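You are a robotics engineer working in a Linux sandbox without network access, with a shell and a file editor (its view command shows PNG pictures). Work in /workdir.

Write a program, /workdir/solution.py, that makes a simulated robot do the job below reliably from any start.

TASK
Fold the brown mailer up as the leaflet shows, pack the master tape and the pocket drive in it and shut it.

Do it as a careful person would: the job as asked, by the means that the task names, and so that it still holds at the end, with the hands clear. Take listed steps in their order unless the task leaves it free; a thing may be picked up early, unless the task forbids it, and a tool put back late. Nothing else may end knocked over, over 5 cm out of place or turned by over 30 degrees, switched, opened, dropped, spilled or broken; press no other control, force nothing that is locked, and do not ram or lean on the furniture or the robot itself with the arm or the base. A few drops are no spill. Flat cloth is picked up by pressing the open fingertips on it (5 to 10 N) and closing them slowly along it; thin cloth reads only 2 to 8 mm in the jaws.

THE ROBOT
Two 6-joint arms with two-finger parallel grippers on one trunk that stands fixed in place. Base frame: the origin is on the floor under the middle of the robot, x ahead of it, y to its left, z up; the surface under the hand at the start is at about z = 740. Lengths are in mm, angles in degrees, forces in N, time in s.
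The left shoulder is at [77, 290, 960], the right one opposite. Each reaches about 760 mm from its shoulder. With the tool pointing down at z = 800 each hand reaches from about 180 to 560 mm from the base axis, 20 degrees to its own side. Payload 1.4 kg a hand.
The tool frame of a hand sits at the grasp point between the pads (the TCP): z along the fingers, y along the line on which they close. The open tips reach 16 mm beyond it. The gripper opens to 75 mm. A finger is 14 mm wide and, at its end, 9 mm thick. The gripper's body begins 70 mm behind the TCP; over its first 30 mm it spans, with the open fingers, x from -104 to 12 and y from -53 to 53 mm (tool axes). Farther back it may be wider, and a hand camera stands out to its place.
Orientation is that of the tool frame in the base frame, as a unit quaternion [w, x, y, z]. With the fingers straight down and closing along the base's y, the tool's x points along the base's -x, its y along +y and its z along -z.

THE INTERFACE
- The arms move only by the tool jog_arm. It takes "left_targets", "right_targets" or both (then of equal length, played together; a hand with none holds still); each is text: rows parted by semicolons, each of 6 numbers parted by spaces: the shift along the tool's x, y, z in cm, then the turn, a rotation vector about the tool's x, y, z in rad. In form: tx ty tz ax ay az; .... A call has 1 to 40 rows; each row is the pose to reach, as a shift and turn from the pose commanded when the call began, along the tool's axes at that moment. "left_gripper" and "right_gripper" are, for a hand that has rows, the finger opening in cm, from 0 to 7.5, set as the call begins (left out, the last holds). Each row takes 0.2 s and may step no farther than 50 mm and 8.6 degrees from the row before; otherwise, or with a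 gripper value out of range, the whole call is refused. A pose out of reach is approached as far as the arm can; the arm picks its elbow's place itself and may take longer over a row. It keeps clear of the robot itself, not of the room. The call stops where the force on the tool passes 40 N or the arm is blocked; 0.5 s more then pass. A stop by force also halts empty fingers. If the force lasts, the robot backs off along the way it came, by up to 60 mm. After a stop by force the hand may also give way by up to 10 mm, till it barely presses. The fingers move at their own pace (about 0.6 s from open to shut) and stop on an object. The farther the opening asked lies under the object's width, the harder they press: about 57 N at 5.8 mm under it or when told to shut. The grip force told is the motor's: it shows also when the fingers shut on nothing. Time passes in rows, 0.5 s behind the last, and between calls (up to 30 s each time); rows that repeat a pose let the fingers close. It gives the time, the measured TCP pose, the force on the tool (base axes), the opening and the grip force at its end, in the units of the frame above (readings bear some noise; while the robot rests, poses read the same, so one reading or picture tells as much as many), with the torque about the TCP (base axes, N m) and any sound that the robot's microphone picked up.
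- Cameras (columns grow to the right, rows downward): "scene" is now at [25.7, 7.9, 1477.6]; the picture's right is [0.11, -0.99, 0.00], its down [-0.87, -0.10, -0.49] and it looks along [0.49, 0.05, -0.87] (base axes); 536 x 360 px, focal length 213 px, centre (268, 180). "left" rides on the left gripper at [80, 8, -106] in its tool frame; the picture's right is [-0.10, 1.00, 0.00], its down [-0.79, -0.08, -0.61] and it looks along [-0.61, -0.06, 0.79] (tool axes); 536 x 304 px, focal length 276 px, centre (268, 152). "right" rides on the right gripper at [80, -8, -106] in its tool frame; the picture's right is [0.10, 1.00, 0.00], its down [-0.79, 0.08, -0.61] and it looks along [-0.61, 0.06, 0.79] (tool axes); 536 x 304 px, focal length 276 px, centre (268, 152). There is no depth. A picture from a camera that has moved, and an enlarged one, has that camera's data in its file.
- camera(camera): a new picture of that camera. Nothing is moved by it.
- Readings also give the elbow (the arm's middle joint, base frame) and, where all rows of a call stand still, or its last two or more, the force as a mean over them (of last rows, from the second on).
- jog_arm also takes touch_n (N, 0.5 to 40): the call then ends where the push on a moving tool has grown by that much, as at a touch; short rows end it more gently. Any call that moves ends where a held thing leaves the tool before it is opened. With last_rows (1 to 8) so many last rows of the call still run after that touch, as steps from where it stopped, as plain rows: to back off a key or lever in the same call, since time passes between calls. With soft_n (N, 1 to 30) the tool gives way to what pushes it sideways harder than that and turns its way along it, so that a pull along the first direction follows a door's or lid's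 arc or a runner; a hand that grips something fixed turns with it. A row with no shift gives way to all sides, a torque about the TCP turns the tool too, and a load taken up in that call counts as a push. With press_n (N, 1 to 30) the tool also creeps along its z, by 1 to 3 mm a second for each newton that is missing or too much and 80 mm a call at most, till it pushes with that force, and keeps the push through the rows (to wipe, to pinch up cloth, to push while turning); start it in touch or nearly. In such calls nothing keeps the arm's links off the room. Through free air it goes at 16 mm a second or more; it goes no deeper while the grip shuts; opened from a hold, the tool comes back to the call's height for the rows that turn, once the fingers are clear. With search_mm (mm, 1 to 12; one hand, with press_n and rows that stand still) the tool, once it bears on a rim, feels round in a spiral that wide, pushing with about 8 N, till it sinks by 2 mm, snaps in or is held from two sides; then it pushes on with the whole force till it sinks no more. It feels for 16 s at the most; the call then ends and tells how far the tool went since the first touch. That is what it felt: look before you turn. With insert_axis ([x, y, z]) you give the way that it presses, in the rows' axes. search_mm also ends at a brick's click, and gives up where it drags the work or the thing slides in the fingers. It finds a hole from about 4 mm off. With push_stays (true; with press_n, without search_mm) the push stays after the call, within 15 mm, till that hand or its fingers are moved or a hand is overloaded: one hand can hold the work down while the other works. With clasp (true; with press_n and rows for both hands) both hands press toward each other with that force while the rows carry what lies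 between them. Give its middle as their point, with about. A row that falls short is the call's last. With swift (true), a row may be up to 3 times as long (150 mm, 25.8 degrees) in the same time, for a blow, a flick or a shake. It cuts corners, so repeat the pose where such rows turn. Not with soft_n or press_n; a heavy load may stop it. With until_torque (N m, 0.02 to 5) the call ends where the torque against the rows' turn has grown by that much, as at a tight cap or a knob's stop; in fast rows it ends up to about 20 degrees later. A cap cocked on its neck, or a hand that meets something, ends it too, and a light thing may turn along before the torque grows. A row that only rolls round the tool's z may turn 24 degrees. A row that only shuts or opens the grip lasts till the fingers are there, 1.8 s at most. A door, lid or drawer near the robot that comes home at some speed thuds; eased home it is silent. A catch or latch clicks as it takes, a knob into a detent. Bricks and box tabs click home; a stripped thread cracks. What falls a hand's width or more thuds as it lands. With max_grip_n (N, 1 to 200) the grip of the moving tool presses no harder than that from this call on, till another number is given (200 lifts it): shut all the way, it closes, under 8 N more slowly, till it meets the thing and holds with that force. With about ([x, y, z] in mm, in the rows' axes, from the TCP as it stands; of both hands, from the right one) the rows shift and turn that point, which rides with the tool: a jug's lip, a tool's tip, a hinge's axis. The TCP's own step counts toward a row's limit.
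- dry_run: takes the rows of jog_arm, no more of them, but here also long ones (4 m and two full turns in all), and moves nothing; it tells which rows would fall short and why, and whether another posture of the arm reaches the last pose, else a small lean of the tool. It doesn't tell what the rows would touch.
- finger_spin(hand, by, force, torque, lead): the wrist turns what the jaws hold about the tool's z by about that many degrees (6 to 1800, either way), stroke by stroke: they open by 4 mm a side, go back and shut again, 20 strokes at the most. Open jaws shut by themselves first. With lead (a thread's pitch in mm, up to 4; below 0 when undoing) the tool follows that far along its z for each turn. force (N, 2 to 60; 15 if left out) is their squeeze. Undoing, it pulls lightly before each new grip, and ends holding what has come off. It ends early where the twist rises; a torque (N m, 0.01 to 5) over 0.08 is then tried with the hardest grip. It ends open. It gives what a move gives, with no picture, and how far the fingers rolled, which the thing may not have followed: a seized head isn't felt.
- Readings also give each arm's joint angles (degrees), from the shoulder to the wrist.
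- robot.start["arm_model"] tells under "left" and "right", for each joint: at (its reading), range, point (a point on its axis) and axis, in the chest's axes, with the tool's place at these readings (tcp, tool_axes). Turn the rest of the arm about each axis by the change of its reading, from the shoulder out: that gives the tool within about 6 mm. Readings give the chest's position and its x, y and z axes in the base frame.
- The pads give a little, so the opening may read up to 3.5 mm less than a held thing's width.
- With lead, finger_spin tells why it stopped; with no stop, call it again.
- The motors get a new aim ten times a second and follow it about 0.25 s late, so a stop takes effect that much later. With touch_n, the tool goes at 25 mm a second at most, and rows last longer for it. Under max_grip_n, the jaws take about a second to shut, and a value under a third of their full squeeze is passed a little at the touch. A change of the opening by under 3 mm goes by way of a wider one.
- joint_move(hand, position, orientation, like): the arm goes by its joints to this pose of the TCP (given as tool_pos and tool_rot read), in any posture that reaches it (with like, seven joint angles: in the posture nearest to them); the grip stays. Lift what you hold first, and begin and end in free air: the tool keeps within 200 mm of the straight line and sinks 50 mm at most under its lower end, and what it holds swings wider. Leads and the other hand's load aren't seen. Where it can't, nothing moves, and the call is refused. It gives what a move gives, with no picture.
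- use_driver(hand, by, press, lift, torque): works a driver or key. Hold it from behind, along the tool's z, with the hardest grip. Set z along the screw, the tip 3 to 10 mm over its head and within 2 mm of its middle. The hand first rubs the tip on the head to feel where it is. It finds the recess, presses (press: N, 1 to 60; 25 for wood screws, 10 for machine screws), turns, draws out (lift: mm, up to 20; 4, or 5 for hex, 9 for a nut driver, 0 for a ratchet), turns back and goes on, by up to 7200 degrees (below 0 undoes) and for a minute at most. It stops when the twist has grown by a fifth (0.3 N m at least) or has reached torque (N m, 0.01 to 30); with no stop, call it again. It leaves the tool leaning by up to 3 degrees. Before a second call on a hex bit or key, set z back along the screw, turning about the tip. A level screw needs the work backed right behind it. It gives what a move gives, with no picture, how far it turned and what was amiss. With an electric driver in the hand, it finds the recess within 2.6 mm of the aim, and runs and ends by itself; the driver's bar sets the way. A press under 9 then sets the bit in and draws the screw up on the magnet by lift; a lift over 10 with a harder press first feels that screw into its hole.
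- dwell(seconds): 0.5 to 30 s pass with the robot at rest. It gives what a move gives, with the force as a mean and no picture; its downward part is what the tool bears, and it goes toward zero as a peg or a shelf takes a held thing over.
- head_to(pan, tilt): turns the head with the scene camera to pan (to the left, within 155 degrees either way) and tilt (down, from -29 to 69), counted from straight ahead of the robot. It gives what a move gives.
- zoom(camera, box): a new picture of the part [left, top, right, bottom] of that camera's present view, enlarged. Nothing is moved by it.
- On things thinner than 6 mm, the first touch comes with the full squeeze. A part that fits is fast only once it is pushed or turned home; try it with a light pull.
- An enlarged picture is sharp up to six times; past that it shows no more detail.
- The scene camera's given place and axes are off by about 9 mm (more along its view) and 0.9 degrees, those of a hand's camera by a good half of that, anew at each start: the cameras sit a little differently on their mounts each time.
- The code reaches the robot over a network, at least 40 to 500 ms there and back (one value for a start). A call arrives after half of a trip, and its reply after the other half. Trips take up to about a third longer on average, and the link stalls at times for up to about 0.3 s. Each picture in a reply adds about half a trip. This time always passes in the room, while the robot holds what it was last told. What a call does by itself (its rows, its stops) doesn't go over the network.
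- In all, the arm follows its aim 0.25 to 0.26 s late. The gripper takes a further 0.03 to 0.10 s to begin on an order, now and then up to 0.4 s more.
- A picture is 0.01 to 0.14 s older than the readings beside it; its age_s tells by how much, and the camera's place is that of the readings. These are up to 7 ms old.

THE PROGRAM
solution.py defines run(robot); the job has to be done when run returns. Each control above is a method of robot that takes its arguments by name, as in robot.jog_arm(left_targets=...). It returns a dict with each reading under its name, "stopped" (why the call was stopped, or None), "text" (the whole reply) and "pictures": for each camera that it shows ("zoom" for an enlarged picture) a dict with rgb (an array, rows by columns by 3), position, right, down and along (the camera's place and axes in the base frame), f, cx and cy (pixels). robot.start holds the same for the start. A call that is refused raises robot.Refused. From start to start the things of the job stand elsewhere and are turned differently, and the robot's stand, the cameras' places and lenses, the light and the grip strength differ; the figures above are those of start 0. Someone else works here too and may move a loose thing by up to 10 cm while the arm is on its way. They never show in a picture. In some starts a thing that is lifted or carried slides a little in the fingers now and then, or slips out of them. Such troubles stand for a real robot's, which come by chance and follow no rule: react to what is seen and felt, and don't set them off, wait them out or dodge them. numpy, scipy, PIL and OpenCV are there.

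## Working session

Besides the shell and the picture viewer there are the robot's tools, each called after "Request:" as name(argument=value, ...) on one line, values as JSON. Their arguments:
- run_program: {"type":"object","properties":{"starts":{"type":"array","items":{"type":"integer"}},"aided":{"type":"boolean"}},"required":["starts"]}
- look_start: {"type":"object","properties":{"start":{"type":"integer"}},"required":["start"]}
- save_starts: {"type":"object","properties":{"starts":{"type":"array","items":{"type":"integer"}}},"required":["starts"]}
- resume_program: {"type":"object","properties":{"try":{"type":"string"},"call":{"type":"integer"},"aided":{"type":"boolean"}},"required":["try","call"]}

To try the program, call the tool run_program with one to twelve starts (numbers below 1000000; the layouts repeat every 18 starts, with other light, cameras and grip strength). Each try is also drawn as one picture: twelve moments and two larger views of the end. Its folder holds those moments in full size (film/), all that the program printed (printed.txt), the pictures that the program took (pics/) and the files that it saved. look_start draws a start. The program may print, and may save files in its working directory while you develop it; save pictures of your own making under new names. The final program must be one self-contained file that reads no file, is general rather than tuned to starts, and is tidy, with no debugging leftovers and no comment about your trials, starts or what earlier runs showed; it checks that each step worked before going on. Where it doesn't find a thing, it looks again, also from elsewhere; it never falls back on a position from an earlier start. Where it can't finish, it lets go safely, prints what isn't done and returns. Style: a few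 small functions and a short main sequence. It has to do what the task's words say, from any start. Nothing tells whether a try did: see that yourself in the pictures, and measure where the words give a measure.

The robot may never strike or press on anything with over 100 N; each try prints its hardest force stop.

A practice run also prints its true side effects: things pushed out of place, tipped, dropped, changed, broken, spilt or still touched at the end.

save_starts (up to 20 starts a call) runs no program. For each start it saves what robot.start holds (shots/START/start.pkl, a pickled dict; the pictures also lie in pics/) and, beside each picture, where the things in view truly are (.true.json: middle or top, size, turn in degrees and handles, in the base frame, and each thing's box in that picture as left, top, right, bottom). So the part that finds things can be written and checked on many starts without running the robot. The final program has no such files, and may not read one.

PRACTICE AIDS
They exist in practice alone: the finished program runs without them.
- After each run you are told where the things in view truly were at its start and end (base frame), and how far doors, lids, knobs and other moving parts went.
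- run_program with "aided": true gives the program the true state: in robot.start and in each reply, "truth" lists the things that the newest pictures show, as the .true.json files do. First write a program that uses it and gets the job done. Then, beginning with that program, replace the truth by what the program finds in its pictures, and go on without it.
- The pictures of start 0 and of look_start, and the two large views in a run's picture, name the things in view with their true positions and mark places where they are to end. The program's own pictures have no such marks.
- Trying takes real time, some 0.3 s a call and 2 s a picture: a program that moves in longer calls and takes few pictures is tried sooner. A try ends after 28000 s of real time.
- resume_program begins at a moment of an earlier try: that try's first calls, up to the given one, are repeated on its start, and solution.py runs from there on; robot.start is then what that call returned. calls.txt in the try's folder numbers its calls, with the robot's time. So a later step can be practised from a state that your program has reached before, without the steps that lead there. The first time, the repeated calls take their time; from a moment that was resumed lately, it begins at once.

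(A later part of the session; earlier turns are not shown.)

Request:
run_program(starts=[12,30,48,66,84,102], aided=true)

```text
start 12: the program crashed; ended at 450 s after 167 calls; force stops 0; side effects: none; picture: runs/046_start12/film.png
truly, at the start (base frame, mm): brown mailer middle [378.0, 2.0, 741.0], turned -80.0 degrees; master tape middle [363.0, -278.0, 748.0], turned -73.0 degrees; brown mailer inside top [382.0, 3.0, 743.0], turned -80.0 degrees; pocket drive middle [552.0, -222.0, 748.0], turned 9.0 degrees; brown mailer left outer wall middle [358.0, 114.0, 741.0], turned to -0.0 degrees (shut 90.0, open 0.0); brown mailer left front ear middle [280.0, 89.0, 741.0], turned to -0.0 degrees (shut 90.0, open 0.0); brown mailer left wall top middle [352.0, 148.0, 741.0], turned to -0.0 degrees (shut 90.0, open 0.0); brown mailer left inner wall middle [346.0, 180.0, 741.0], turned to -0.0 degrees (shut 90.0, open 0.0); brown mailer front wall middle [298.0, -12.0, 741.0], turned to 0.0 degrees (shut 90.0, open 0.0); brown mailer left back ear middle [439.0, 117.0, 741.0], turned to 0.0 degrees (shut 90.0, open 0.0); brown mailer back wall middle [459.0, 17.0, 741.0], turned to -0.0 degrees (shut 90.0, open 0.0); brown mailer right inner wall middle [410.0, -176.0, 741.0], turned to -0.0 degrees (shut 90.0, open 0.0); brown mailer right front ear middle [317.0, -113.0, 741.0], turned to -0.0 degrees (shut 90.0, open 0.0); brown mailer right wall top middle [404.0, -143.0, 741.0], turned to -0.0 degrees (shut 90.0, open 0.0); brown mailer right outer wall middle [398.0, -110.0, 741.0], turned to -0.0 degrees (shut 90.0, open 0.0); brown mailer left lid wing middle [521.0, 124.0, 741.0], turned to 0.0 degrees (shut 90.0, open 0.0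)
truly, at the end (base frame, mm): brown mailer middle [363.0, 6.0, 742.0], turned -47.0 degrees; master tape middle [360.0, -401.0, 748.0], turned -115.0 degrees; brown mailer inside top [366.0, 9.0, 743.0], turned -47.0 degrees; pocket drive middle [474.0, -407.0, 748.0], turned 8.0 degrees; brown mailer left lid wing middle [380.0, 145.0, 824.0], turned to 38.0 degrees (shut 90.0, open 0.0); brown mailer tuck flap middle [470.0, 107.0, 891.0], turned to -1.8 degrees (shut 90.0, open 0.0); brown mailer left back ear middle [349.0, 133.0, 756.0], turned to 0.0 degrees (shut 90.0, open 0.0); brown mailer right front ear middle [392.0, -107.0, 770.0], turned to -7.4 degrees (shut 90.0, open 0.0); brown mailer left inner wall middle [239.0, 137.0, 742.0], turned to 0.0 degrees (shut 90.0, open 0.0); green synth lead middle [378.0, 412.0, 743.0]; brown mailer lid middle [451.0, 89.0, 819.0], turned to 40.4 degrees (shut 90.0, open 0.0); brown mailer left wall top middle [262.0, 113.0, 742.0], turned to 0.2 degrees (shut 90.0, open 0.0); brown mailer left outer wall middle [285.0, 89.0, 742.0], turned to 0.1 degrees (shut 90.0, open 0.0); green plug middle [473.0, 391.0, 746.0], turned -90.0 degrees; brown mailer left front ear middle [252.0, 41.0, 770.0], turned to -7.4 degrees (shut 90.0, open 0.0); brown mailer front wall middle [324.0, -31.0, 772.0], turned to 85.6 degrees (shut 90.0, open 0.0)
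truly, parts that move: brown mailer left outer wall turns from 90 (shut) to 0 (open) degrees: -0 at the start, -0 to 0.3 on the way, 0.1 at the end; brown mailer left front ear turns from 90 (shut) to 0 (open) degrees: -0 at the start, -20.1 to -0 on the way, -7.4 at the end; brown mailer left wall top turns from 90 (shut) to 0 (open) degrees: -0 at the start, -0 to 0.3 on the way, 0.2 at the end; brown mailer left inner wall turns from 90 (shut) to 0 (open) degrees: -0 at the start, -0 to 0.1 on the way, 0 at the end; brown mailer front wall turns from 90 (shut) to 0 (open) degrees: 0 at the start, 0 to 145.5 on the way, 85.6 at the end; brown mailer left back ear turns from 90 (shut) to 0 (open) degrees: 0 at the start, 0 to 0.2 on the way, 0 at the end; brown mailer back wall turns from 90 (shut) to 0 (open) degrees: -0 at the start, -0 to 40.8 on the way, 30.1 at the end; brown mailer right inner wall turns from 90 (shut) to 0 (open) degrees: -0 at the start, -0 to 0.4 on the way, 0.4 at the end
Traceback (most recent call last):
  File "solution.py", line 1344, in run
    attempt(job, raise_back, {'back wall': (0, 100), 'left lid wing': (0, 50)}, lambda: job.angle['back wall'] > 66); mark(job, 'back')
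    ~~~~~~~^^^^^^^^^^^^^^^^^^^^^^^^^^^^^^^^^^^^^^^^^^^^^^^^^^^^^^^^^^^^^^^^^^^^^^^^^^^^^^^^^^^^^^^^^^^^^^^^^^^^^^^^^
  File "solution.py", line 1026, in attempt
    raise Failed('the %s did not fold' % ' and the '.join(unsure))
<run_path>.Failed: the back wall and the left lid wing did not fold

start 30: the program crashed; ended at 453 s after 196 calls; force stops 0; side effects: mailer right side is still touched; mailer right inner is still touched; picture: runs/046_start30/film.png
truly, at the start (base frame, mm): brown mailer middle [378.0, 2.0, 741.0], turned -80.0 degrees; master tape middle [363.0, -278.0, 748.0], turned -73.0 degrees; brown mailer inside top [382.0, 3.0, 743.0], turned -80.0 degrees; pocket drive middle [552.0, -222.0, 748.0], turned 9.0 degrees; green synth lead middle [378.0, 412.0, 743.0]; red synth lead middle [378.0, 501.0, 743.0]; green plug middle [473.0, 433.0, 746.0], turned -90.0 degrees; red plug middle [473.0, 480.0, 746.0], turned -90.0 degrees; green plug middle [473.0, 391.0, 746.0], turned -90.0 degrees; red plug middle [473.0, 522.0, 746.0], turned -90.0 degrees; brown mailer right inner wall middle [410.0, -176.0, 741.0], turned to -0.0 degrees (shut 90.0, open 0.0); white plug middle [474.0, 569.0, 746.0], turned -90.0 degrees; brown mailer right front ear middle [317.0, -113.0, 741.0], turned to -0.0 degrees (shut 90.0, open 0.0); brown mailer right wall top middle [404.0, -143.0, 741.0], turned to -0.0 degrees (shut 90.0, open 0.0); brown mailer right outer wall middle [398.0, -110.0, 741.0], turned to -0.0 degrees (shut 90.0, open 0.0); brown mailer right back ear middle [475.0, -84.0, 741.0], turned to 0.0 degrees (shut 90.0, open 0.0)
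truly, at the end (base frame, mm): brown mailer middle [365.0, 15.0, 742.0], turned -93.0 degrees; brown mailer inside top [369.0, 15.0, 743.0], turned -93.0 degrees; brown mailer right front ear middle [327.0, -63.0, 774.0], turned to 89.9 degrees (shut 90.0, open 0.0); brown mailer right outer wall middle [361.0, -68.0, 772.0], turned to 90.4 degrees (shut 90.0, open 0.0); brown mailer right inner wall middle [361.0, -61.0, 776.0], turned to 119.1 degrees (shut 90.0, open 0.0); brown mailer right wall top middle [361.0, -64.0, 804.0], turned to 60.5 degrees (shut 90.0, open 0.0); brown mailer left lid wing middle [421.0, 106.0, 853.0], turned to 15.3 degrees (shut 90.0, open 0.0); brown mailer right back ear middle [389.0, -66.0, 770.0], turned to 89.9 degrees (shut 90.0, open 0.0); brown mailer front wall middle [308.0, 18.0, 771.0], turned to 79.9 degrees (shut 90.0, open 0.0); brown mailer back wall middle [415.0, 13.0, 772.0], turned to 91.4 degrees (shut 90.0, open 0.0); brown mailer left back ear middle [397.0, 100.0, 770.0], turned to 75.5 degrees (shut 90.0, open 0.0); brown mailer right lid wing middle [419.0, -81.0, 852.0], turned to -1.4 degrees (shut 90.0, open 0.0); brown mailer left wall top middle [371.0, 163.0, 742.0], turned to 0.4 degrees (shut 90.0, open 0.0); brown mailer left outer wall middle [370.0, 129.0, 742.0], turned to 0.1 degrees (shut 90.0, open 0.0); brown mailer left inner wall middle [373.0, 196.0, 742.0], turned to -0.0 degrees (shut 90.0, open 0.0); brown mailer left front ear middle [334.0, 94.0, 774.0], turned to 97.3 degrees (shut 90.0, open 0.0)
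truly, parts that move: brown mailer right inner wall turns from 90 (shut) to 0 (open) degrees: -0 at the start, -0.8 to 119.8 on the way, 119.1 at the end; brown mailer right front ear turns from 90 (shut) to 0 (open) degrees: -0 at the start, -20.3 to 170.5 on the way, 89.9 at the end; brown mailer right wall top turns from 90 (shut) to 0 (open) degrees: -0 at the start, -1.1 to 69.7 on the way, 60.5 at the end; brown mailer right outer wall turns from 90 (shut) to 0 (open) degrees: -0 at the start, -0.1 to 90.4 on the way, 90.4 at the end; brown mailer right back ear turns from 90 (shut) to 0 (open) degrees: 0 at the start, -7.5 to 147.3 on the way, 89.9 at the end; brown mailer left inner wall turns from 90 (shut) to 0 (open) degrees: -0 at the start, -0 to -0 on the way, -0 at the end; brown mailer left wall top turns from 90 (shut) to 0 (open) degrees: -0 at the start, -0 to 0.5 on the way, 0.4 at the end; brown mailer left outer wall turns from 90 (shut) to 0 (open) degrees: -0 at the start, -0 to 0.9 on the way, 0.1 at the end
Traceback (most recent call last):
  File "solution.py", line 1351, in run
    attempt(job, lambda job: fold_side(job, side), dict.fromkeys(parts[:2], (2, 90)), lambda: sum(job.angle[n] for n in parts) > 245, 3); mark(job, 'side' + NAME[side])
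    ~~~~~~~^^^^^^^^^^^^^^^^^^^^^^^^^^^^^^^^^^^^^^^^^^^^^^^^^^^^^^^^^^^^^^^^^^^^^^^^^^^^^^^^^^^^^^^^^^^^^^^^^^^^^^^^^^^^^^^^^^^^^^^^^^^^^
  File "solution.py", line 1021, in attempt
    lift_off(job, *NAME)
    ~~~~~~~~^^^^^^^^^^^^
  File "solution.py", line 1009, in lift_off
    job.both({side: [at(pose.p, pose.R), at(pose(-max(0, height - pose.p[2]) * Z), pose.R)] for side, pose in now.items()}, speed=200)
    ~~~~~~~~^^^^^^^^^^^^^^^^^^^^^^^^^^^^^^^^^^^^^^^^^^^^^^^^^^^^^^^^^^^^^^^^^^^^^^^^^^^^^^^^^^^^^^^^^^^^^^^^^^^^^^^^^^^^^^^^^^^^^^^^^^
  File "solution.py", line 535, in both
    return self.hands.move(ways, self.box, **options)
           ~~~~~~~~~~~~~~~^^^^^^^^^^^^^^^^^^^^^^^^^^^
  File "solution.py", line 237, in move
    raise Failed('a move was cut short')
<run_path>.Failed: a move was cut short

start 48: the program crashed; ended at 421 s after 202 calls; force stops 0; side effects: mailer right side is still touched; mailer right inner is still touched; picture: runs/046_start48/film.png
truly, at the start (base frame, mm): brown mailer middle [378.0, 2.0, 741.0], turned -80.0 degrees; master tape middle [363.0, -278.0, 748.0], turned -73.0 degrees; brown mailer inside top [382.0, 3.0, 743.0], turned -80.0 degrees; pocket drive middle [552.0, -222.0, 748.0], turned 9.0 degrees; brown mailer right inner wall middle [410.0, -176.0, 741.0], turned to -0.0 degrees (shut 90.0, open 0.0); brown mailer right wall top middle [404.0, -143.0, 741.0], turned to -0.0 degrees (shut 90.0, open 0.0); brown mailer right outer wall middle [398.0, -110.0, 741.0], turned to -0.0 degrees (shut 90.0, open 0.0); brown mailer right front ear middle [317.0, -113.0, 741.0], turned to -0.0 degrees (shut 90.0, open 0.0); brown mailer left front ear middle [280.0, 89.0, 741.0], turned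 to -0.0 degrees (shut 90.0, open 0.0); brown mailer front wall middle [298.0, -12.0, 741.0], turned to 0.0 degrees (shut 90.0, open 0.0); brown mailer left outer wall middle [358.0, 114.0, 741.0], turned to -0.0 degrees (shut 90.0, open 0.0); brown mailer left wall top middle [352.0, 148.0, 741.0], turned to -0.0 degrees (shut 90.0, open 0.0); brown mailer right back ear middle [475.0, -84.0, 741.0], turned to 0.0 degrees (shut 90.0, open 0.0); brown mailer left inner wall middle [346.0, 180.0, 741.0], turned to -0.0 degrees (shut 90.0, open 0.0); brown mailer left back ear middle [439.0, 117.0, 741.0], turned to 0.0 degrees (shut 90.0, open 0.0); brown mailer back wall middle [459.0, 17.0, 741.0], turned to -0.0 degrees (shut 90.0, open 0.0)
truly, at the end (base frame, mm): brown mailer middle [365.0, 0.0, 742.0], turned -96.0 degrees; master tape middle [335.0, -406.0, 748.0], turned -73.0 degrees; brown mailer inside top [369.0, 0.0, 743.0], turned -96.0 degrees; pocket drive middle [472.0, -408.0, 748.0], turned 8.0 degrees; brown mailer right front ear middle [325.0, -76.0, 772.0], turned to 89.7 degrees (shut 90.0, open 0.0); brown mailer right inner wall middle [356.0, -76.0, 775.0], turned to 113.5 degrees (shut 90.0, open 0.0); brown mailer right outer wall middle [356.0, -83.0, 772.0], turned to 90.1 degrees (shut 90.0, open 0.0); brown mailer right wall top middle [356.0, -80.0, 804.0], turned to 66.4 degrees (shut 90.0, open 0.0); brown mailer right back ear middle [384.0, -83.0, 770.0], turned to 89.6 degrees (shut 90.0, open 0.0); brown mailer front wall middle [311.0, 6.0, 772.0], turned to 85.4 degrees (shut 90.0, open 0.0); brown mailer left inner wall middle [384.0, 180.0, 744.0], turned to -0.0 degrees (shut 90.0, open 0.0); brown mailer right lid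 wing middle [412.0, -100.0, 852.0], turned to -1.4 degrees (shut 90.0, open 0.0); brown mailer back wall middle [415.0, -5.0, 773.0], turned to 91.4 degrees (shut 90.0, open 0.0); brown mailer left wall top middle [380.0, 147.0, 743.0], turned to 0.4 degrees (shut 90.0, open 0.0); brown mailer lid middle [422.0, -7.0, 852.0], turned to -10.3 degrees (shut 90.0, open 0.0); brown mailer left outer wall middle [377.0, 114.0, 743.0], turned to 0.5 degrees (shut 90.0, open 0.0)
truly, parts that move: brown mailer right inner wall turns from 90 (shut) to 0 (open) degrees: -0 at the start, -1.4 to 117 on the way, 113.5 at the end; brown mailer right wall top turns from 90 (shut) to 0 (open) degrees: -0 at the start, -1.6 to 74.3 on the way, 66.4 at the end; brown mailer right outer wall turns from 90 (shut) to 0 (open) degrees: -0 at the start, -0.1 to 90.4 on the way, 90.1 at the end; brown mailer right front ear turns from 90 (shut) to 0 (open) degrees: -0 at the start, -19.3 to 169.4 on the way, 89.7 at the end; brown mailer left front ear turns from 90 (shut) to 0 (open) degrees: -0 at the start, -19.3 to 169.3 on the way, 96.8 at the end; brown mailer front wall turns from 90 (shut) to 0 (open) degrees: 0 at the start, 0 to 145.2 on the way, 85.4 at the end; brown mailer left outer wall turns from 90 (shut) to 0 (open) degrees: -0 at the start, -0 to 0.6 on the way, 0.5 at the end; brown mailer left wall top turns from 90 (shut) to 0 (open) degrees: -0 at the start, -0 to 0.5 on the way, 0.4 at the end
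Traceback (most recent call last):
  File "solution.py", line 1351, in run
    attempt(job, lambda job: fold_side(job, side), dict.fromkeys(parts[:2], (2, 90)), lambda: sum(job.angle[n] for n in parts) > 245, 3); mark(job, 'side' + NAME[side])
    ~~~~~~~^^^^^^^^^^^^^^^^^^^^^^^^^^^^^^^^^^^^^^^^^^^^^^^^^^^^^^^^^^^^^^^^^^^^^^^^^^^^^^^^^^^^^^^^^^^^^^^^^^^^^^^^^^^^^^^^^^^^^^^^^^^^^
  File "solution.py", line 1021, in attempt
    lift_off(job, *NAME)
    ~~~~~~~~^^^^^^^^^^^^
  File "solution.py", line 1009, in lift_off
    job.both({side: [at(pose.p, pose.R), at(pose(-max(0, height - pose.p[2]) * Z), pose.R)] for side, pose in now.items()}, speed=200)
    ~~~~~~~~^^^^^^^^^^^^^^^^^^^^^^^^^^^^^^^^^^^^^^^^^^^^^^^^^^^^^^^^^^^^^^^^^^^^^^^^^^^^^^^^^^^^^^^^^^^^^^^^^^^^^^^^^^^^^^^^^^^^^^^^^^
  File "solution.py", line 535, in both
    return self.hands.move(ways, self.box, **options)
           ~~~~~~~~~~~~~~~^^^^^^^^^^^^^^^^^^^^^^^^^^^
  File "solution.py", line 237, in move
    raise Failed('a move was cut short')
<run_path>.Failed: a move was cut short

start 66: the program crashed; ended at 446 s after 209 calls; force stops 0; side effects: mailer right side is still touched; mailer right inner is still touched; picture: runs/046_start66/film.png
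truly, at the start (base frame, mm): brown mailer middle [378.0, 2.0, 741.0], turned -80.0 degrees; master tape middle [363.0, -278.0, 748.0], turned -73.0 degrees; brown mailer inside top [382.0, 3.0, 743.0], turned -80.0 degrees; pocket drive middle [552.0, -222.0, 748.0], turned 9.0 degrees; green synth lead middle [378.0, 412.0, 743.0]; red synth lead middle [378.0, 501.0, 743.0]; green plug middle [473.0, 433.0, 746.0], turned -90.0 degrees; red plug middle [473.0, 480.0, 746.0], turned -90.0 degrees; green plug middle [473.0, 391.0, 746.0], turned -90.0 degrees; red plug middle [473.0, 522.0, 746.0], turned -90.0 degrees; brown mailer right inner wall middle [410.0, -176.0, 741.0], turned to -0.0 degrees (shut 90.0, open 0.0); brown mailer right front ear middle [317.0, -113.0, 741.0], turned to -0.0 degrees (shut 90.0, open 0.0); brown mailer right wall top middle [404.0, -143.0, 741.0], turned to -0.0 degrees (shut 90.0, open 0.0); white plug middle [474.0, 569.0, 746.0], turned -90.0 degrees; brown mailer right outer wall middle [398.0, -110.0, 741.0], turned to -0.0 degrees (shut 90.0, open 0.0); brown mailer right back ear middle [475.0, -84.0, 741.0], turned to 0.0 degrees (shut 90.0, open 0.0)
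truly, at the end (base frame, mm): brown mailer middle [256.0, -213.0, 909.0], turned -52.0 degrees; master tape middle [339.0, -404.0, 748.0], turned -73.0 degrees; brown mailer inside top [259.0, -210.0, 908.0], turned -52.0 degrees; pocket drive middle [472.0, -402.0, 748.0], turned 8.0 degrees; brown mailer right front ear middle [299.0, -286.0, 941.0], turned to 89.3 degrees (shut 90.0, open 0.0); brown mailer right inner wall middle [316.0, -261.0, 928.0], turned to 92.8 degrees (shut 90.0, open 0.0); brown mailer right outer wall middle [322.0, -271.0, 924.0], turned to 89.1 degrees (shut 90.0, open 0.0); brown mailer right wall top middle [334.0, -262.0, 951.0], turned to 76.9 degrees (shut 90.0, open 0.0); brown mailer right back ear middle [339.0, -251.0, 909.0], turned to 89.3 degrees (shut 90.0, open 0.0); brown mailer front wall middle [236.0, -237.0, 962.0], turned to 85.7 degrees (shut 90.0, open 0.0); brown mailer right lid wing middle [404.0, -227.0, 960.0], turned to 0.1 degrees (shut 90.0, open 0.0); brown mailer back wall middle [305.0, -175.0, 907.0], turned to 86.2 degrees (shut 90.0, open 0.0); brown mailer lid middle [347.0, -153.0, 972.0], turned to -1.2 degrees (shut 90.0, open 0.0); brown mailer left front ear middle [204.0, -163.0, 961.0], turned to 96.5 degrees (shut 90.0, open 0.0); brown mailer left back ear middle [240.0, -122.0, 929.0], turned to 80.6 degrees (shut 90.0, open 0.0); brown mailer left inner wall middle [146.0, -71.0, 932.0], turned to -0.5 degrees (shut 90.0, open 0.0)
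truly, parts that move: brown mailer right inner wall turns from 90 (shut) to 0 (open) degrees: -0 at the start, -0.2 to 111.8 on the way, 92.8 at the end; brown mailer right front ear turns from 90 (shut) to 0 (open) degrees: -0 at the start, -20.7 to 168.9 on the way, 89.3 at the end; brown mailer right wall top turns from 90 (shut) to 0 (open) degrees: -0 at the start, -0.4 to 97.5 on the way, 76.9 at the end; brown mailer right outer wall turns from 90 (shut) to 0 (open) degrees: -0 at the start, -0.1 to 90.4 on the way, 89.1 at the end; brown mailer right back ear turns from 90 (shut) to 0 (open) degrees: 0 at the start, -0.8 to 144.5 on the way, 89.3 at the end; brown mailer left inner wall turns from 90 (shut) to 0 (open) degrees: -0 at the start, -2.9 to -0 on the way, -0.5 at the end; brown mailer left wall top turns from 90 (shut) to 0 (open) degrees: -0 at the start, -3.4 to 0.5 on the way, -0.5 at the end; brown mailer left outer wall turns from 90 (shut) to 0 (open) degrees: -0 at the start, -7.4 to 1 on the way, 0.2 at the end
Traceback (most recent call last):
  File "solution.py", line 1351, in run
    attempt(job, lambda job: fold_side(job, side), dict.fromkeys(parts[:2], (2, 90)), lambda: sum(job.angle[n] for n in parts) > 245, 3); mark(job, 'side' + NAME[side])
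    ~~~~~~~^^^^^^^^^^^^^^^^^^^^^^^^^^^^^^^^^^^^^^^^^^^^^^^^^^^^^^^^^^^^^^^^^^^^^^^^^^^^^^^^^^^^^^^^^^^^^^^^^^^^^^^^^^^^^^^^^^^^^^^^^^^^^
  File "solution.py", line 1021, in attempt
    lift_off(job, *NAME)
    ~~~~~~~~^^^^^^^^^^^^
  File "solution.py", line 1006, in lift_off
    job.go(side, at(job.now(side)(-70 * Z), job.now(side).R), speed=150)
    ~~~~~~^^^^^^^^^^^^^^^^^^^^^^^^^^^^^^^^^^^^^^^^^^^^^^^^^^^^^^^^^^^^^^
  File "solution.py", line 532, in go
    return self.hands.move({side: way}, self.box, **options)
           ~~~~~~~~~~~~~~~^^^^^^^^^^^^^^^^^^^^^^^^^^^^^^^^^^
  File "solution.py", line 237, in move
    raise Failed('a move was cut short')
<run_path>.Failed: a move was cut short

start 84: the program crashed; ended at 522 s after 207 calls; force stops 1, the hardest at 40 N; side effects: none; picture: runs/046_start84/film.png
truly, at the start (base frame, mm): brown mailer middle [378.0, 2.0, 741.0], turned -80.0 degrees; master tape middle [363.0, -278.0, 748.0], turned -73.0 degrees; brown mailer inside top [382.0, 3.0, 743.0], turned -80.0 degrees; pocket drive middle [552.0, -222.0, 748.0], turned 9.0 degrees; green synth lead middle [378.0, 412.0, 743.0]; brown mailer right inner wall middle [410.0, -176.0, 741.0], turned to -0.0 degrees (shut 90.0, open 0.0); brown mailer right front ear middle [317.0, -113.0, 741.0], turned to -0.0 degrees (shut 90.0, open 0.0); red synth lead middle [378.0, 501.0, 743.0]; brown mailer right wall top middle [404.0, -143.0, 741.0], turned to -0.0 degrees (shut 90.0, open 0.0); brown mailer right outer wall middle [398.0, -110.0, 741.0], turned to -0.0 degrees (shut 90.0, open 0.0); green plug middle [473.0, 391.0, 746.0], turned -90.0 degrees; green plug middle [473.0, 433.0, 746.0], turned -90.0 degrees; red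 plug middle [473.0, 522.0, 746.0], turned -90.0 degrees; brown mailer right back ear middle [475.0, -84.0, 741.0], turned to 0.0 degrees (shut 90.0, open 0.0); brown mailer front wall middle [298.0, -12.0, 741.0], turned to 0.0 degrees (shut 90.0, open 0.0); brown mailer left inner wall middle [346.0, 180.0, 741.0], turned to -0.0 degrees (shut 90.0, open 0.0)
truly, at the end (base frame, mm): brown mailer middle [381.0, 34.0, 741.0], turned -89.0 degrees; master tape middle [341.0, -398.0, 748.0], turned -73.0 degrees; brown mailer inside top [385.0, 34.0, 743.0], turned -89.0 degrees; pocket drive middle [473.0, -394.0, 748.0], turned 8.0 degrees; brown mailer left inner wall middle [376.0, 215.0, 742.0], turned to -0.1 degrees (shut 90.0, open 0.0); brown mailer left front ear middle [322.0, 135.0, 770.0], turned to -7.0 degrees (shut 90.0, open 0.0); brown mailer left wall top middle [377.0, 182.0, 742.0], turned to 0.2 degrees (shut 90.0, open 0.0); brown mailer left lid wing middle [468.0, 121.0, 849.0], turned to 53.0 degrees (shut 90.0, open 0.0); brown mailer right inner wall middle [385.0, -147.0, 742.0], turned to 0.4 degrees (shut 90.0, open 0.0); green synth lead middle [378.0, 412.0, 743.0]; brown mailer left outer wall middle [378.0, 148.0, 742.0], turned to 0.4 degrees (shut 90.0, open 0.0); brown mailer left back ear middle [441.0, 138.0, 768.0], turned to -0.9 degrees (shut 90.0, open 0.0); brown mailer right wall top middle [384.0, -114.0, 742.0], turned to -0.2 degrees (shut 90.0, open 0.0); brown mailer right front ear middle [346.0, -62.0, 772.0], turned to 46.3 degrees (shut 90.0, open 0.0); green plug middle [473.0, 391.0, 746.0], turned -90.0 degrees; brown mailer right outer wall middle [383.0, -80.0, 742.0], turned to 0.3 degrees (shut 90.0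, open 0.0)
truly, parts that move: brown mailer right inner wall turns from 90 (shut) to 0 (open) degrees: -0 at the start, -0 to 0.5 on the way, 0.4 at the end; brown mailer right front ear turns from 90 (shut) to 0 (open) degrees: -0 at the start, -19.1 to 83.9 on the way, 46.3 at the end; brown mailer right wall top turns from 90 (shut) to 0 (open) degrees: -0 at the start, -0.3 to 0.6 on the way, -0.2 at the end; brown mailer right outer wall turns from 90 (shut) to 0 (open) degrees: -0 at the start, -0.2 to 0.3 on the way, 0.3 at the end; brown mailer right back ear turns from 90 (shut) to 0 (open) degrees: 0 at the start, -7.7 to 145.9 on the way, 82.7 at the end; brown mailer front wall turns from 90 (shut) to 0 (open) degrees: 0 at the start, 0 to 145.1 on the way, 85.8 at the end; brown mailer left inner wall turns from 90 (shut) to 0 (open) degrees: -0 at the start, -0.2 to -0 on the way, -0.1 at the end; brown mailer left wall top turns from 90 (shut) to 0 (open) degrees: -0 at the start, -0 to 0.6 on the way, 0.2 at the end
Traceback (most recent call last):
  File "solution.py", line 1348, in run
    attempt(job, lambda job: fold_ears(job, side), ears, lambda: min(job.angle[n] for n in ears) > 68, 2); mark(job, 'ears' + NAME[side])
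    ~~~~~~~^^^^^^^^^^^^^^^^^^^^^^^^^^^^^^^^^^^^^^^^^^^^^^^^^^^^^^^^^^^^^^^^^^^^^^^^^^^^^^^^^^^^^^^^^^^^^^
  File "solution.py", line 1026, in attempt
    raise Failed('the %s did not fold' % ' and the '.join(unsure))
<run_path>.Failed: the right back ear and the right front ear did not fold

start 102: the program crashed; ended at 729 s after 305 calls; force stops 0; side effects: none; picture: runs/046_start102/film.png
truly, at the start (base frame, mm): brown mailer middle [378.0, 2.0, 741.0], turned -80.0 degrees; master tape middle [363.0, -278.0, 748.0], turned -73.0 degrees; brown mailer inside top [382.0, 3.0, 743.0], turned -80.0 degrees; pocket drive middle [552.0, -222.0, 748.0], turned 9.0 degrees; brown mailer front wall middle [298.0, -12.0, 741.0], turned to 0.0 degrees (shut 90.0, open 0.0); brown mailer left front ear middle [280.0, 89.0, 741.0], turned to -0.0 degrees (shut 90.0, open 0.0); brown mailer right inner wall middle [410.0, -176.0, 741.0], turned to -0.0 degrees (shut 90.0, open 0.0); brown mailer right wall top middle [404.0, -143.0, 741.0], turned to -0.0 degrees (shut 90.0, open 0.0); brown mailer right front ear middle [317.0, -113.0, 741.0], turned to -0.0 degrees (shut 90.0, open 0.0); brown mailer left outer wall middle [358.0, 114.0, 741.0], turned to -0.0 degrees (shut 90.0, open 0.0); brown mailer right outer wall middle [398.0, -110.0, 741.0], turned to -0.0 degrees (shut 90.0, open 0.0); brown mailer left wall top middle [352.0, 148.0, 741.0], turned to -0.0 degrees (shut 90.0, open 0.0); brown mailer left inner wall middle [346.0, 180.0, 741.0], turned to -0.0 degrees (shut 90.0, open 0.0); brown mailer back wall middle [459.0, 17.0, 741.0], turned to -0.0 degrees (shut 90.0, open 0.0); brown mailer left back ear middle [439.0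, 117.0, 741.0], turned to 0.0 degrees (shut 90.0, open 0.0); brown mailer right back ear middle [475.0, -84.0, 741.0], turned to 0.0 degrees (shut 90.0, open 0.0)
truly, at the end (base frame, mm): brown mailer middle [391.0, 35.0, 741.0], turned -90.0 degrees; master tape middle [396.0, 36.0, 751.0], turned 86.0 degrees; brown mailer inside top [395.0, 35.0, 743.0], turned -90.0 degrees; pocket drive middle [395.0, 33.0, 768.0], turned 87.0 degrees; brown mailer left lid wing middle [440.0, 129.0, 852.0], turned to 0.1 degrees (shut 90.0, open 0.0); brown mailer left wall top middle [391.0, 115.0, 803.0], turned to 85.4 degrees (shut 90.0, open 0.0); brown mailer left front ear middle [360.0, 115.0, 772.0], turned to 89.4 degrees (shut 90.0, open 0.0); brown mailer left outer wall middle [391.0, 118.0, 772.0], turned to 89.6 degrees (shut 90.0, open 0.0); green synth lead middle [378.0, 412.0, 743.0]; brown mailer left inner wall middle [391.0, 111.0, 773.0], turned to 93.9 degrees (shut 90.0, open 0.0); brown mailer right lid wing middle [440.0, -60.0, 852.0], turned to -0.3 degrees (shut 90.0, open 0.0); brown mailer left back ear middle [419.0, 115.0, 770.0], turned to 89.5 degrees (shut 90.0, open 0.0); brown mailer right wall top middle [391.0, -46.0, 803.0], turned to 80.4 degrees (shut 90.0, open 0.0); green plug middle [473.0, 391.0, 746.0], turned -90.0 degrees; brown mailer right front ear middle [360.0, -46.0, 772.0], turned to 89.4 degrees (shut 90.0, open 0.0); brown mailer right outer wall middle [391.0, -49.0, 772.0], turned to 89.6 degrees (shut 90.0, open 0.0)
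truly, parts that move: brown mailer front wall turns from 90 (shut) to 0 (open) degrees: 0 at the start, 0 to 145.2 on the way, 85.6 at the end; brown mailer left front ear turns from 90 (shut) to 0 (open) degrees: -0 at the start, -19.2 to 169.4 on the way, 89.4 at the end; brown mailer right inner wall turns from 90 (shut) to 0 (open) degrees: -0 at the start, -0.1 to 111.5 on the way, 98.8 at the end; brown mailer right wall top turns from 90 (shut) to 0 (open) degrees: -0 at the start, -0.4 to 97.6 on the way, 80.4 at the end; brown mailer right front ear turns from 90 (shut) to 0 (open) degrees: -0 at the start, -19.2 to 170.7 on the way, 89.4 at the end; brown mailer left outer wall turns from 90 (shut) to 0 (open) degrees: -0 at the start, -0 to 90.4 on the way, 89.6 at the end; brown mailer right outer wall turns from 90 (shut) to 0 (open) degrees: -0 at the start, -0.1 to 90.4 on the way, 89.6 at the end; brown mailer left wall top turns from 90 (shut) to 0 (open) degrees: -0 at the start, -0.5 to 97.4 on the way, 85.4 at the end
Traceback (most recent call last):
  File "solution.py", line 1362, in run
    attempt(job, fold_tuck, {'tuck flap': (0, 110)}, lambda: job.angle['tuck flap'] > 55, 2); mark(job, 'tuck')
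    ~~~~~~~^^^^^^^^^^^^^^^^^^^^^^^^^^^^^^^^^^^^^^^^^^^^^^^^^^^^^^^^^^^^^^^^^^^^^^^^^^^^^^^^^
  File "solution.py", line 1026, in attempt
    raise Failed('the %s did not fold' % ' and the '.join(unsure))
<run_path>.Failed: the tuck flap did not fold
```

```bash
cd /workdir; cat dev/log.sh; for s in 30 48 66 102; do echo "=== $s"; sed -n '/MARK earsleft/,$p' runs/046_start$s/log.txt | grep -E '^(roll 90 152|deep|jam|shut|light|stroke|backed|STOP|FAIL|  TEXT|held|flat|MARK)' | sed -E 's/box \[[^]]*\] //; s/ +/ /g' | cut -c1-150; done
```

```text
#!/bin/bash
# usage: dev/log.sh RUN [grep -v pattern] [width]
for d in /workdir/runs/$1*; do echo "== $(basename $d)"; grep -Ev "^(view|calibrated|scene|away|MARK${2:+|$2})" $d/log.txt | sed -E 's/ +/ /g; s/\[ /[/g; s/box \[([0-9]+ -?[0-9]+) [0-9]+\]/[\1]/; s/ op -?0\.[0-9]//g; s/([0-9])\.[0-9]?([] ])/\1\2/g' | cut -c1-${3:-200}; done
=== 30
MARK earsleft 162
held #167 t=401 -92/1 fw=86 bw=93 l=-4 L [-55. 50.2 88.5] F [ -1. 0.7 -14.8] op 2.8
roll 90 152 #179 t=428 -93/0 row=89 rwt=70 riw=99 fw=86 bw=91 l=-2 llw=6 R [ 96.2 -13.2 25.2] F [ 1.7 -0.6 -1.5] op 62.5
deep #181 t=431 -93/0 row=88 rwt=62 riw=97 fw=85 bw=91 R [ 76.7 -11.4 15.8] F [ 0.6 0.8 -0.8] op 45.7
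shut #182 t=432 -93/0 row=90 rwt=64 riw=116 fw=85 bw=91 R [ 78.7 -10. 16.3] F [-0.1 0.5 -1.2] op 8.3
light #185 t=437 -93/0 row=90 rwt=59 riw=120 fw=85 bw=91 R [ 79.7 -12.3 37.4] F [0.3 0. 1.1] op 8.8
stroke #186 t=439 -93/0 row=90 rwt=64 riw=116 fw=81 bw=91 R [ 86.2 -33.1 6.7] F [ 2.5 -1. -4.4] op 9.7
shut #188 t=442 -92/0 row=90 rwt=60 riw=120 fw=80 bw=91 R [ 84.8 -30.3 7.4] F [ 0.3 -0.6 0.7] op 8.3
STOPPED stopped in row 1 (right hand): the held thing left the tool; the commanded pose is now the measured one
light #191 t=446 -93/0 row=90 rwt=57 riw=117 fw=80 bw=91 R [ 83.9 -18.9 32.3] F [0.4 0.3 2.4] op 12.5
 TEXT#192 right hand out of reach, approached as far as the arm can: row 4 (row 4: the arm would meet the robot's body; short by 8.0 mm and 1.0 degree
FAILED a move was cut short #192 t=448 -93/0 R [ 91.5 -39.6 6.6] F [0. 0. 0.] op 8.8 L [-57.4 34.1 86.7] F [0. 0. 0.] op 3.0
 TEXT#196 right hand out of reach, approached as far as the arm can: row 2 (row 2: the arm would meet the robot's body; short by 34.0 mm and 0.0 degre
=== 48
MARK earsleft 167
held #172 t=369 -94/0 fw=86 bw=93 l=-5 L [-58.6 42.7 89.7] F [ -0.4 1.3 -14.8] op 2.0
roll 90 152 #191 t=408 -96/0 row=89 rwt=74 riw=90 fw=86 bw=91 l=-3 llw=8 R [ 94.5 -13.8 26.7] F [ 1.7 -0.1 -2.4] op 61.8
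deep #193 t=410 -96/0 row=88 rwt=65 riw=88 fw=86 bw=91 R [73.7 -9.5 18.3] F [ 0.5 0.9 -1.2] op 46.0
shut #194 t=412 -96/0 row=90 rwt=69 riw=111 fw=86 bw=91 R [79.2 -9.1 17.5] F [-0.4 0.3 -1.2] op 8.5
light #197 t=415 -96/0 row=90 rwt=62 riw=117 fw=85 bw=91 R [ 80.6 -11.2 36.4] F [ 0.4 -1. 2.5] op 9.1
 TEXT#198 right hand out of reach, approached as far as the arm can: row 3 (row 3: the arm would meet the robot's body; short by 13.0 mm and 2.0 degre
FAILED a move was cut short #198 t=416 -96/0 R [ 81.3 -13.4 29.2] F [0. 0. 0.] op 9.2 L [-83.7 45.3 86.1] F [0. 0. 0.] op 2.0
 TEXT#202 right hand out of reach, approached as far as the arm can: row 3 (row 3: the arm would meet the robot's body; short by 28.0 mm and 0.0 degre
=== 66
MARK earsleft 162
held #167 t=356 -89/1 fw=86 bw=92 l=-1 L [-54.6 52.4 91.9] F [ -1. 0.6 -14.8] op 2.2
roll 90 152 #179 t=381 -89/0 row=89 rwt=97 riw=63 fw=86 bw=91 l=1 llw=-1 R [ 91.2 -12. 28.1] F [ 2. -0.2 -2.6] op 61.6
deep #181 t=383 -89/0 row=89 rwt=95 riw=55 fw=86 bw=91 R [ 73.5 -12. 19.9] F [ 0.8 1.4 -1.5] op 45.9
shut #182 t=384 -89/0 row=90 rwt=68 riw=112 fw=86 bw=91 R [ 80.2 -11.6 21.2] F [-0.2 1.8 -3. ] op 8.4
STOPPED stopped in row 2 (right hand): the held thing left the tool; the commanded pose is now the measured one
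FAILED a move was cut short #184 t=387 -91/1 R [ 79.8 -11.8 34.7] F [0. 0. 0.] op 14.8 L [-55.4 47.3 93.3] F [0. 0. 0.] op 2.2
FAILED the fingers missed the front wall #196 t=416 -53/30 R [311.4 -14.6 188.4] F [-0.2 0.1 0.9] op 15.1 L [-28.5 -55.9 37.2] F [ 0.3 0.5 -2.1] op 0.
 TEXT#205 left hand out of reach, approached as far as the arm can: row 1 (row 1: the arm would meet the robot's body; short by 6.0 mm and 0.0 degrees
FAILED the fingers missed the front wall #206 t=441 -51/30 R [225.7 104.6 185.9] F [-1.6 -1. 2. ] op 15.8 L [-51. -70.2 125.2] F [ 15.8 6.1 -57.7] op 
 TEXT#209 left hand out of reach, approached as far as the arm can: row 5 (row 5: joint 4 at its end (1 is at the shoulder); short by 11.0 mm and 0.0 
=== 102
MARK earsleft 156
held #161 t=417 -89/0 fw=86 bw=93 l=-2 L [-56.3 50. 88.6] F [ -0.9 0.6 -14.9] op 2.1
roll 90 152 #173 t=447 -90/0 row=90 rwt=98 riw=63 fw=86 bw=91 l=-1 llw=1 R [ 91.9 -11.3 29. ] F [ 2.1 -0.2 -2.9] op 62.3
deep #175 t=450 -90/0 row=89 rwt=97 riw=57 fw=86 bw=91 R [ 74.6 -11.2 18.8] F [1. 0.3 0.2] op 46.4
shut #176 t=451 -90/0 row=90 rwt=68 riw=112 fw=86 bw=91 R [ 78.3 -10.2 19.2] F [ 0. 0.3 -0.5] op 8.2
light #179 t=456 -90/0 row=90 rwt=70 riw=110 fw=86 bw=91 R [ 79.3 -11.6 35.3] F [ 0.8 -1.1 3. ] op 9.3
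stroke #180 t=457 -90/0 row=90 rwt=71 riw=109 fw=86 bw=91 R [ 79.5 -15.1 23.1] F [ 1.2 -1. -10.6] op 9.8
shut #182 t=460 -89/0 row=90 rwt=71 riw=109 fw=86 bw=91 R [ 78.8 -15.9 21.1] F [ 0.7 -0.2 1.5] op 8.8
light #185 t=464 -89/0 row=90 rwt=70 riw=110 fw=86 bw=91 R [ 80.5 -12.8 37.3] F [0.1 0. 0.9] op 8.6
stroke #186 t=466 -89/0 row=90 rwt=70 riw=110 fw=86 bw=91 R [ 80. -13. 37.9] F [ -0.4 2.8 -24.5] op 8.5
shut #188 t=474 -89/0 row=90 rwt=69 riw=111 fw=86 bw=91 R [ 79.8 -13. 37.5] F [0.1 0.3 0.1] op 8.5
light #191 t=478 -89/0 row=90 rwt=69 riw=111 fw=86 bw=91 R [ 80.3 -12.1 37.5] F [ 0.5 -0.4 1.3] op 9.1
stroke #192 t=479 -89/0 row=90 rwt=78 riw=102 fw=86 bw=91 R [ 79.3 -14. 30.3] F [ 0.5 0.7 -15.3] op 9.3
 TEXT#193 heard: click
MARK sideright 200
held #205 t=505 -92/0 fw=86 bw=91 l=-0 R [55.7 52.7 93.9] F [ 0.5 -0.6 -15.1] op 2.0
flatten #208 t=513 -93/0 llw=-33 l=-1 bw=91 L [-104.7 61. 120.2] F [-0.4 2.2 -0.1] op 0.0
flat #209 t=515 -93/0 llw=-4 l=-1 bw=91 L [-149.2 6.3 139.1] F [-0.4 -0.5 0.9] op 0.0
roll 90 152 #220 t=544 -91/0 low=90 lwt=97 liw=62 fw=86 bw=91? l=-0 llw=-4? L [-90.5 -14.6 28. ] F [-1.9 0.5 -3.3] op 62.4
deep #222 t=548 -91/0 low=89 lwt=96 liw=57 fw=86 bw=91? L [-75.8 -12.5 20.4] F [-0.7 1.3 -1.3] op 46.2
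shut #223 t=549 -92/0 low=90 lwt=69 liw=111 fw=86 bw=91? L [-79.2 -11.2 21.4] F [-0.1 1.5 -2.2] op 8.3
light #226 t=554 -91/0 low=90 lwt=70 liw=110 fw=86 bw=91? L [-79.8 -10.7 38.8] F [-0.2 -0.3 0.9] op 9.3
 TEXT#227 heard: click
stroke #227 t=556 -91/0 low=90 lwt=86 liw=95 fw=86 bw=91? L [-76.9 -14.1 27.7] F [ -0.2 0.8 -13. ] op 9.8
MARK sideleft 235
MARK packed 269
```

```bash
cd /workdir && f() { sed -E 's/ +/ /g; s/\[ /[/g; s/box \[([0-9]+ -?[0-9]+) [0-9]+\]/[\1]/; s/ op -?0\.[0-9]//g; s/([0-9])\.[0-9]?([] ])/\1\2/g' | cut -c1-190; }; echo == 102; sed -n '/MARK packed/,$p' runs/046_start102/log.txt | grep -v '^away' | f; echo == 12; sed -n '/MARK front/,$p' runs/046_start12/log.txt | grep -v '^away'| head -16 | f; echo == 84;  sed -n '/MARK front/,$p' runs/046_start84/log.txt | grep -v '^away' | f
```

```text
== 102
MARK packed 269
clamp #274 t=648 [385 33] -89/0 bw=87 l=4 tf=-62 llw=-1 L [-61 51 111] F [0 0 -13] op 2.2
look #275 fit 0.94 box [383 24 740] -89 err [-2 -9] -0 tilt 0 fw=84(86) bw=88(87) tf=-13(-62) rfe=98(89?) rbe=88(89?) row=88(90?) rwt=90(80) riw=90(99?) lfe=98(89) lbe=87(89) low=88(90) lwt=
tuck 7 #277 t=657 [388 35] -90/3 bw=87 l=8 tf=-60 R [9 64 200] F [-0 -1 -1] op 53 L [-61 58 111] F [-0 6 -13] op 2 LIMIT {'trail left': np.float64(14.6)}
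tuck 62 #278 t=660 [388 35] -90/2 bw=87 l=7 tf=-89 R [15 44 175] F [0 -1 -3 ] op 53 L [-60 58 112] F [-0 3 -13] op 2 LIMIT {'trail left': np.float64(14.3)}
tuck 117 #279 t=663 [388 35] -90/0 bw=91 l=-0 tf=-127 R [16 69 146] F [-1 -1 -6] op 54 L [-59 50 111] F [-0 -1 -14 ] op 2.1
rest #281 t=672 [387 35] -90/0 bw=91 l=-0 tf=-75 R [63 82 222] F [0 -0 1] op 54 L [-59 50 112 ] F [-0 -1 -14 ] op 2.1
look #287 fit 0.86 box [384 25 740] -90 err [-2 -9] -0 tilt 0 fw=84(86?) bw=89(91?) l=-5(-0?) rfe=98(89) rbe=88(90?) row=89(90) rwt=90(80) riw=89(99?) lfe=98(89) lbe=87(90) low=88(90) lwt=91
clamp #292 t=695 [390 34] -90/0 bw=91 l=0 tf=-75 llw=-0 L [-58 50 112] F [0 0 -13] op 2.4
look #293 fit 0.90 box [387 24 740] -89 err [-2 -9] 0 tilt 0 fw=84(86) bw=90(91) l=-6(0) rfe=98(89?) rbe=88(90?) rlw=5(-0) row=88(90?) rwt=90(80) riw=90(99?) lfe=98(89) lbe=87(89) low=88(90)
tuck 18 #295 t=704 [392 35] -90/8 bw=90 l=11 tf=-75 R [12 44 185] F [0 0 -0 ] op 54 L [-60 58 112] F [-0 5 -13] op 2 LIMIT {'trail left': np.float64(14.6)}
tuck 67 #296 t=707 [391 35] -90/4 bw=90 l=6 tf=-102 R [16 39 172] F [0 -1 -3] op 54 L [-59 55 112] F [0 2 -14] op 2 LIMIT {'trail left': np.float64(14.2)}
tuck 117 #297 t=710 [391 35] -90/0 bw=91 l=-0 tf=-126 R [16 69 146] F [-1 -1 -6] op 54 L [-57 48 112] F [0 -1 -14] op 2.3
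rest #299 t=718 [391 35] -90/0 bw=91 l=0 tf=-75 R [63 84 221] F [1 -0 1] op 54 L [-57 48 112] F [0 -1 -14] op 2.3
look #305 fit 0.88 box [388 25 740] -90 err [-2 -9] -0 tilt 0 fw=84(86?) bw=92(91?) l=-8(0?) rfe=97(89) rbe=88(90?) rlw=5(-0) row=88(90) rwt=90(80) riw=90(99?) lfe=99(89) lbe=87(90) low=88(9
== 12
MARK front 88
look #92 fit 0.98 box [361 11 740] -47 err [-4 2 ] 0 tilt 0 fw=84(86)
touch #95 t=234 [366 9] -48/0 bw=0 L [-87 204 -3] F [2 -6 -3] R [-19 4 5 ] F [-0 2 -17]
lift #96 t=238 [366 9] -48/0 bw=2 L [-81 118 108] F [0 -0 0] R [-19 4 5 ] F [-0 2 -17]
look #99 fit 0.98 box [361 11 740] -47 err [-4 2 ] 0 tilt 0 fw=83(86)
touch #102 t=250 [366 9] -48/0 bw=2 L [-88 204 -3] F [1 -6 -3] R [-19 4 5 ] F [-0 2 -17]
lift #103 t=254 [366 9] -48/0 bw=9 L [-85 139 112] F [1 -3 -0] R [-19 4 5 ] F [-0 2 -17]
look #106 fit 0.97 box [361 11 740] -47 err [-4 2] 0 tilt 0 fw=83(86) bw=9(10)
over #113 t=283 [364 6] -46/0 bw=10? l=-2? llw=45 L [-88 -58 74] F [0 0 -1] R [142 0 2] F [-0 -0 -17]
rest #114 t=286 [364 6] -46/0 bw=34 l=39 llw=45 L [-85 128 159] F [0 0 -0] R [142 0 2] F [-0 -0 -17]
look #117 fit 0.84 box [358 8 740] -46 err [-5 2] -0 tilt 0 fw=84(86) bw=42(34)
over #123 t=315 [364 6] -46/0 bw=34? l=76 llw=45 L [-87 -52 74] F [0 -0 -0] R [141 1 3 ] F [-0 -0 -17]
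rest #124 t=317 [364 6] -46/0 bw=41 l=44 llw=45 L [-86 127 156] F [-0 -0 0] R [141 1 3] F [-0 -0 -17]
look #127 fit 0.79 box [358 8 740] -46 err [-5 2 ] -0 tilt 0 fw=85(86) bw=44(41) rfe=-6(-7) llw=4(45)
over #133 t=346 [364 6] -46/0 bw=41? l=44? llw=45 L [-89 -53 73] F [0 0 -1] R [144 -0 2] F [-0 -0 -17]
rest #134 t=349 [364 6] -46/0 bw=34 l=48 llw=45 L [-85 128 154] F [-1 -0 2] R [144 -0 2] F [-0 -0 -17]
== 84
MARK front 83
look #87 fit 0.99 box [360 9 740] -47 err [-6 -8] 0 tilt 0 fw=85(86)
touch #90 t=211 [367 18] -48/0 bw=0 L [-89 205 -4 ] F [2 -6 -3] R [-17 7 6] F [-0 2 -18 ]
lift #91 t=214 [367 18] -48/0 bw=3 L [-85 117 109] F [0 -0 0] R [-17 7 6] F [-0 2 -17]
look #94 fit 0.99 box [361 9 740] -47 err [-6 -8] 0 tilt 0 fw=85(85)
touch #97 t=226 [367 18] -48/0 bw=3 L [-88 205 -3] F [2 -7 -3] R [-17 7 6] F [-0 2 -17]
lift #98 t=229 [367 18] -48/0 bw=42 L [-88 148 113] F [1 -5 -1] R [-17 7 6] F [-0 2 -18 ]
look #101 fit 0.92 box [361 9 740] -47 err [-5 -8] 0 tilt 0 fw=84(85) bw=10(11)
over #108 t=258 [359 7] -43/0 bw=12? l=-29 llw=84 L [-75 -71 95] F [9 0 -14] R [141 -1 4] F [-0 -0 -17]
rest #109 t=261 [359 7] -43/0 bw=63 l=-20 llw=48 L [-84 127 156] F [-0 0 0] R [141 -1 4] F [-0 -0 -17]
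look #112 fit 0.93 box [352 -1 740] -43 err [-6 -8 ] -0 tilt 0 fw=83(83) bw=53(63) llw=48(48)
over #118 t=289 [359 7] -43/0 bw=62? l=-21 llw=92 L [-76 -64 90 ] F [4 -0 -9] R [144 -0 4] F [-0 -0 -17]
rest #119 t=292 [359 7] -43/0 bw=62 l=-19 llw=53 L [-81 129 156] F [-1 -0 2] R [144 -0 4] F [-0 -0 -17]
look #122 fit 0.96 box [352 -1 740] -43 err [-6 -8 ] -0 tilt 0 fw=80(81) bw=54(62) llw=53(53)
over #128 t=320 [359 7] -43/0 bw=62? l=-21 llw=92 L [-76 -65 90] F [5 0 -9] R [142 -0 4] F [-0 -0 -17]
rest #129 t=323 [359 7] -43/0 bw=63 l=-18 llw=53 L [-83 129 157] F [-0 -0 0] R [142 -0 4] F [-0 -0 -17]
look #132 fit 0.97 box [353 -0 740] -43 err [-6 -7] -0 tilt 0 fw=81(81) bw=56(63) l=-4(-18) rfe=-6(-7) lfe=-7(-7?) llw=54(53)
over #138 t=351 [361 8] -44/0 bw=64? l=-11 llw=80 L [-81 -70 89] F [6 0 -10] R [143 -0 4] F [-0 -0 -17]
rest #139 t=353 [364 10] -45/0 bw=66 l=-18 llw=54 L [-86 130 156] F [-0 -0 0] R [144 -0 4] F [-0 -0 -17]
look #142 fit 0.87 box [357 1 740] -45 err [-5 -8] -0 tilt 0 fw=71(69) bw=63(66) l=-13(-18) rfe=-7(-7) lfe=-6(-7?) llw=54(54)
over #148 t=381 [364 10] -45/0 bw=66? l=-16 llw=88 L [-79 -66 84] F [2 1 -5] R [143 -0 4] F [-0 -0 -17]
rest #149 t=384 [364 10] -45/0 bw=62 l=-19 llw=54 L [-84 127 154] F [-1 -0 1] R [143 -0 4] F [-0 -0 -17]
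look #152 fit 0.87 box [357 1 740] -45 err [-5 -8] -0 tilt 0 fw=69(69) bw=60(62) l=-17(-19) rfe=-7(-7) llw=54(54)
over #158 t=412 [364 10] -45/0 bw=62? l=-3 llw=64 L [-86 -74 86] F [7 1 -11] R [142 -1 4] F [-0 -0 -17]
rest #159 t=415 [370 14] -48/0 bw=73 l=-13 llw=54 L [-86 129 155] F [-0 -0 0] R [143 -0 4 ] F [-0 -0 -17]
look #162 fit 0.87 box [363 5 740] -48 err [-6 -8] -0 tilt 0 fw=69(68) bw=73(73?) l=-14(-13) rfe=-7(-7) llw=54(54)
MARK back 162
carried #168 t=434 [380 31] -90/0 L [-26 -54 32] F [0 0 0] op 2.3
look #174 fit 0.88 box [374 22 740] -90 err [-5 -8] -0 tilt 0 fw=65(86?) bw=71(72?) l=-14(-14?) rfe=-5(-7) llw=53(54)
MARK square 174
grip #179 t=454 [375 30] -91/0 fw=90 L [-46 -56 33] F [0 0 -15] op 2.5
ear #182 t=466 [377 31] -90/0 rbe=146 fw=91 bw=67 R [63 42 25] F [-4 1 -1] L [-47 -56 33] F [0 0 -15] op 2.5
rest #183 t=468 [377 31] -90/0 rbe=83 fw=91 bw=67 R [120 18 97] F [0 -0 0] L [-47 -56 33] F [0 0 -15] op 2.5
STOPPED stopped in row 26 (right hand): the force on the tool passed its limit at 40 N (the readings are from after the stop); the commanded pose is now the measured one
FAILED a move was cut short #184 t=474 [379 27] -90/1 R [159 -79 7] F [0 0 0] L [-43 -53 35] F [0 0 0] op 2.5
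look #192 fit 0.90 box [373 18 740] -90 err [-5 -8] 0 tilt 0 fw=67(86?) bw=66(67?) l=-15(-15?) rbe=83(83?) llw=52(53)
grip #197 t=498 [376 24] -92/0 fw=91 L [-47 -54 33] F [0 1 -15] op 2.1
ear #200 t=510 [382 36] -88/0 rfe=84 fw=92 bw=68 R [87 -41 12] F [-11 0 -10] L [-54 -52 33] F [1 1 -17] op 2.1
rest #201 t=512 [382 36] -88/0 rfe=46 fw=92 bw=68 R [120 -26 94] F [2 -0 3] L [-54 -52 33] F [1 1 -17] op 2.1
look #207 fit 0.92 box [374 25 740] -88 err [-6 -8] 0 tilt 0 fw=67(86?) bw=67(68?) l=-14(-15?) rbe=83(83?) lfe=-5(-7) llw=52(53)
```

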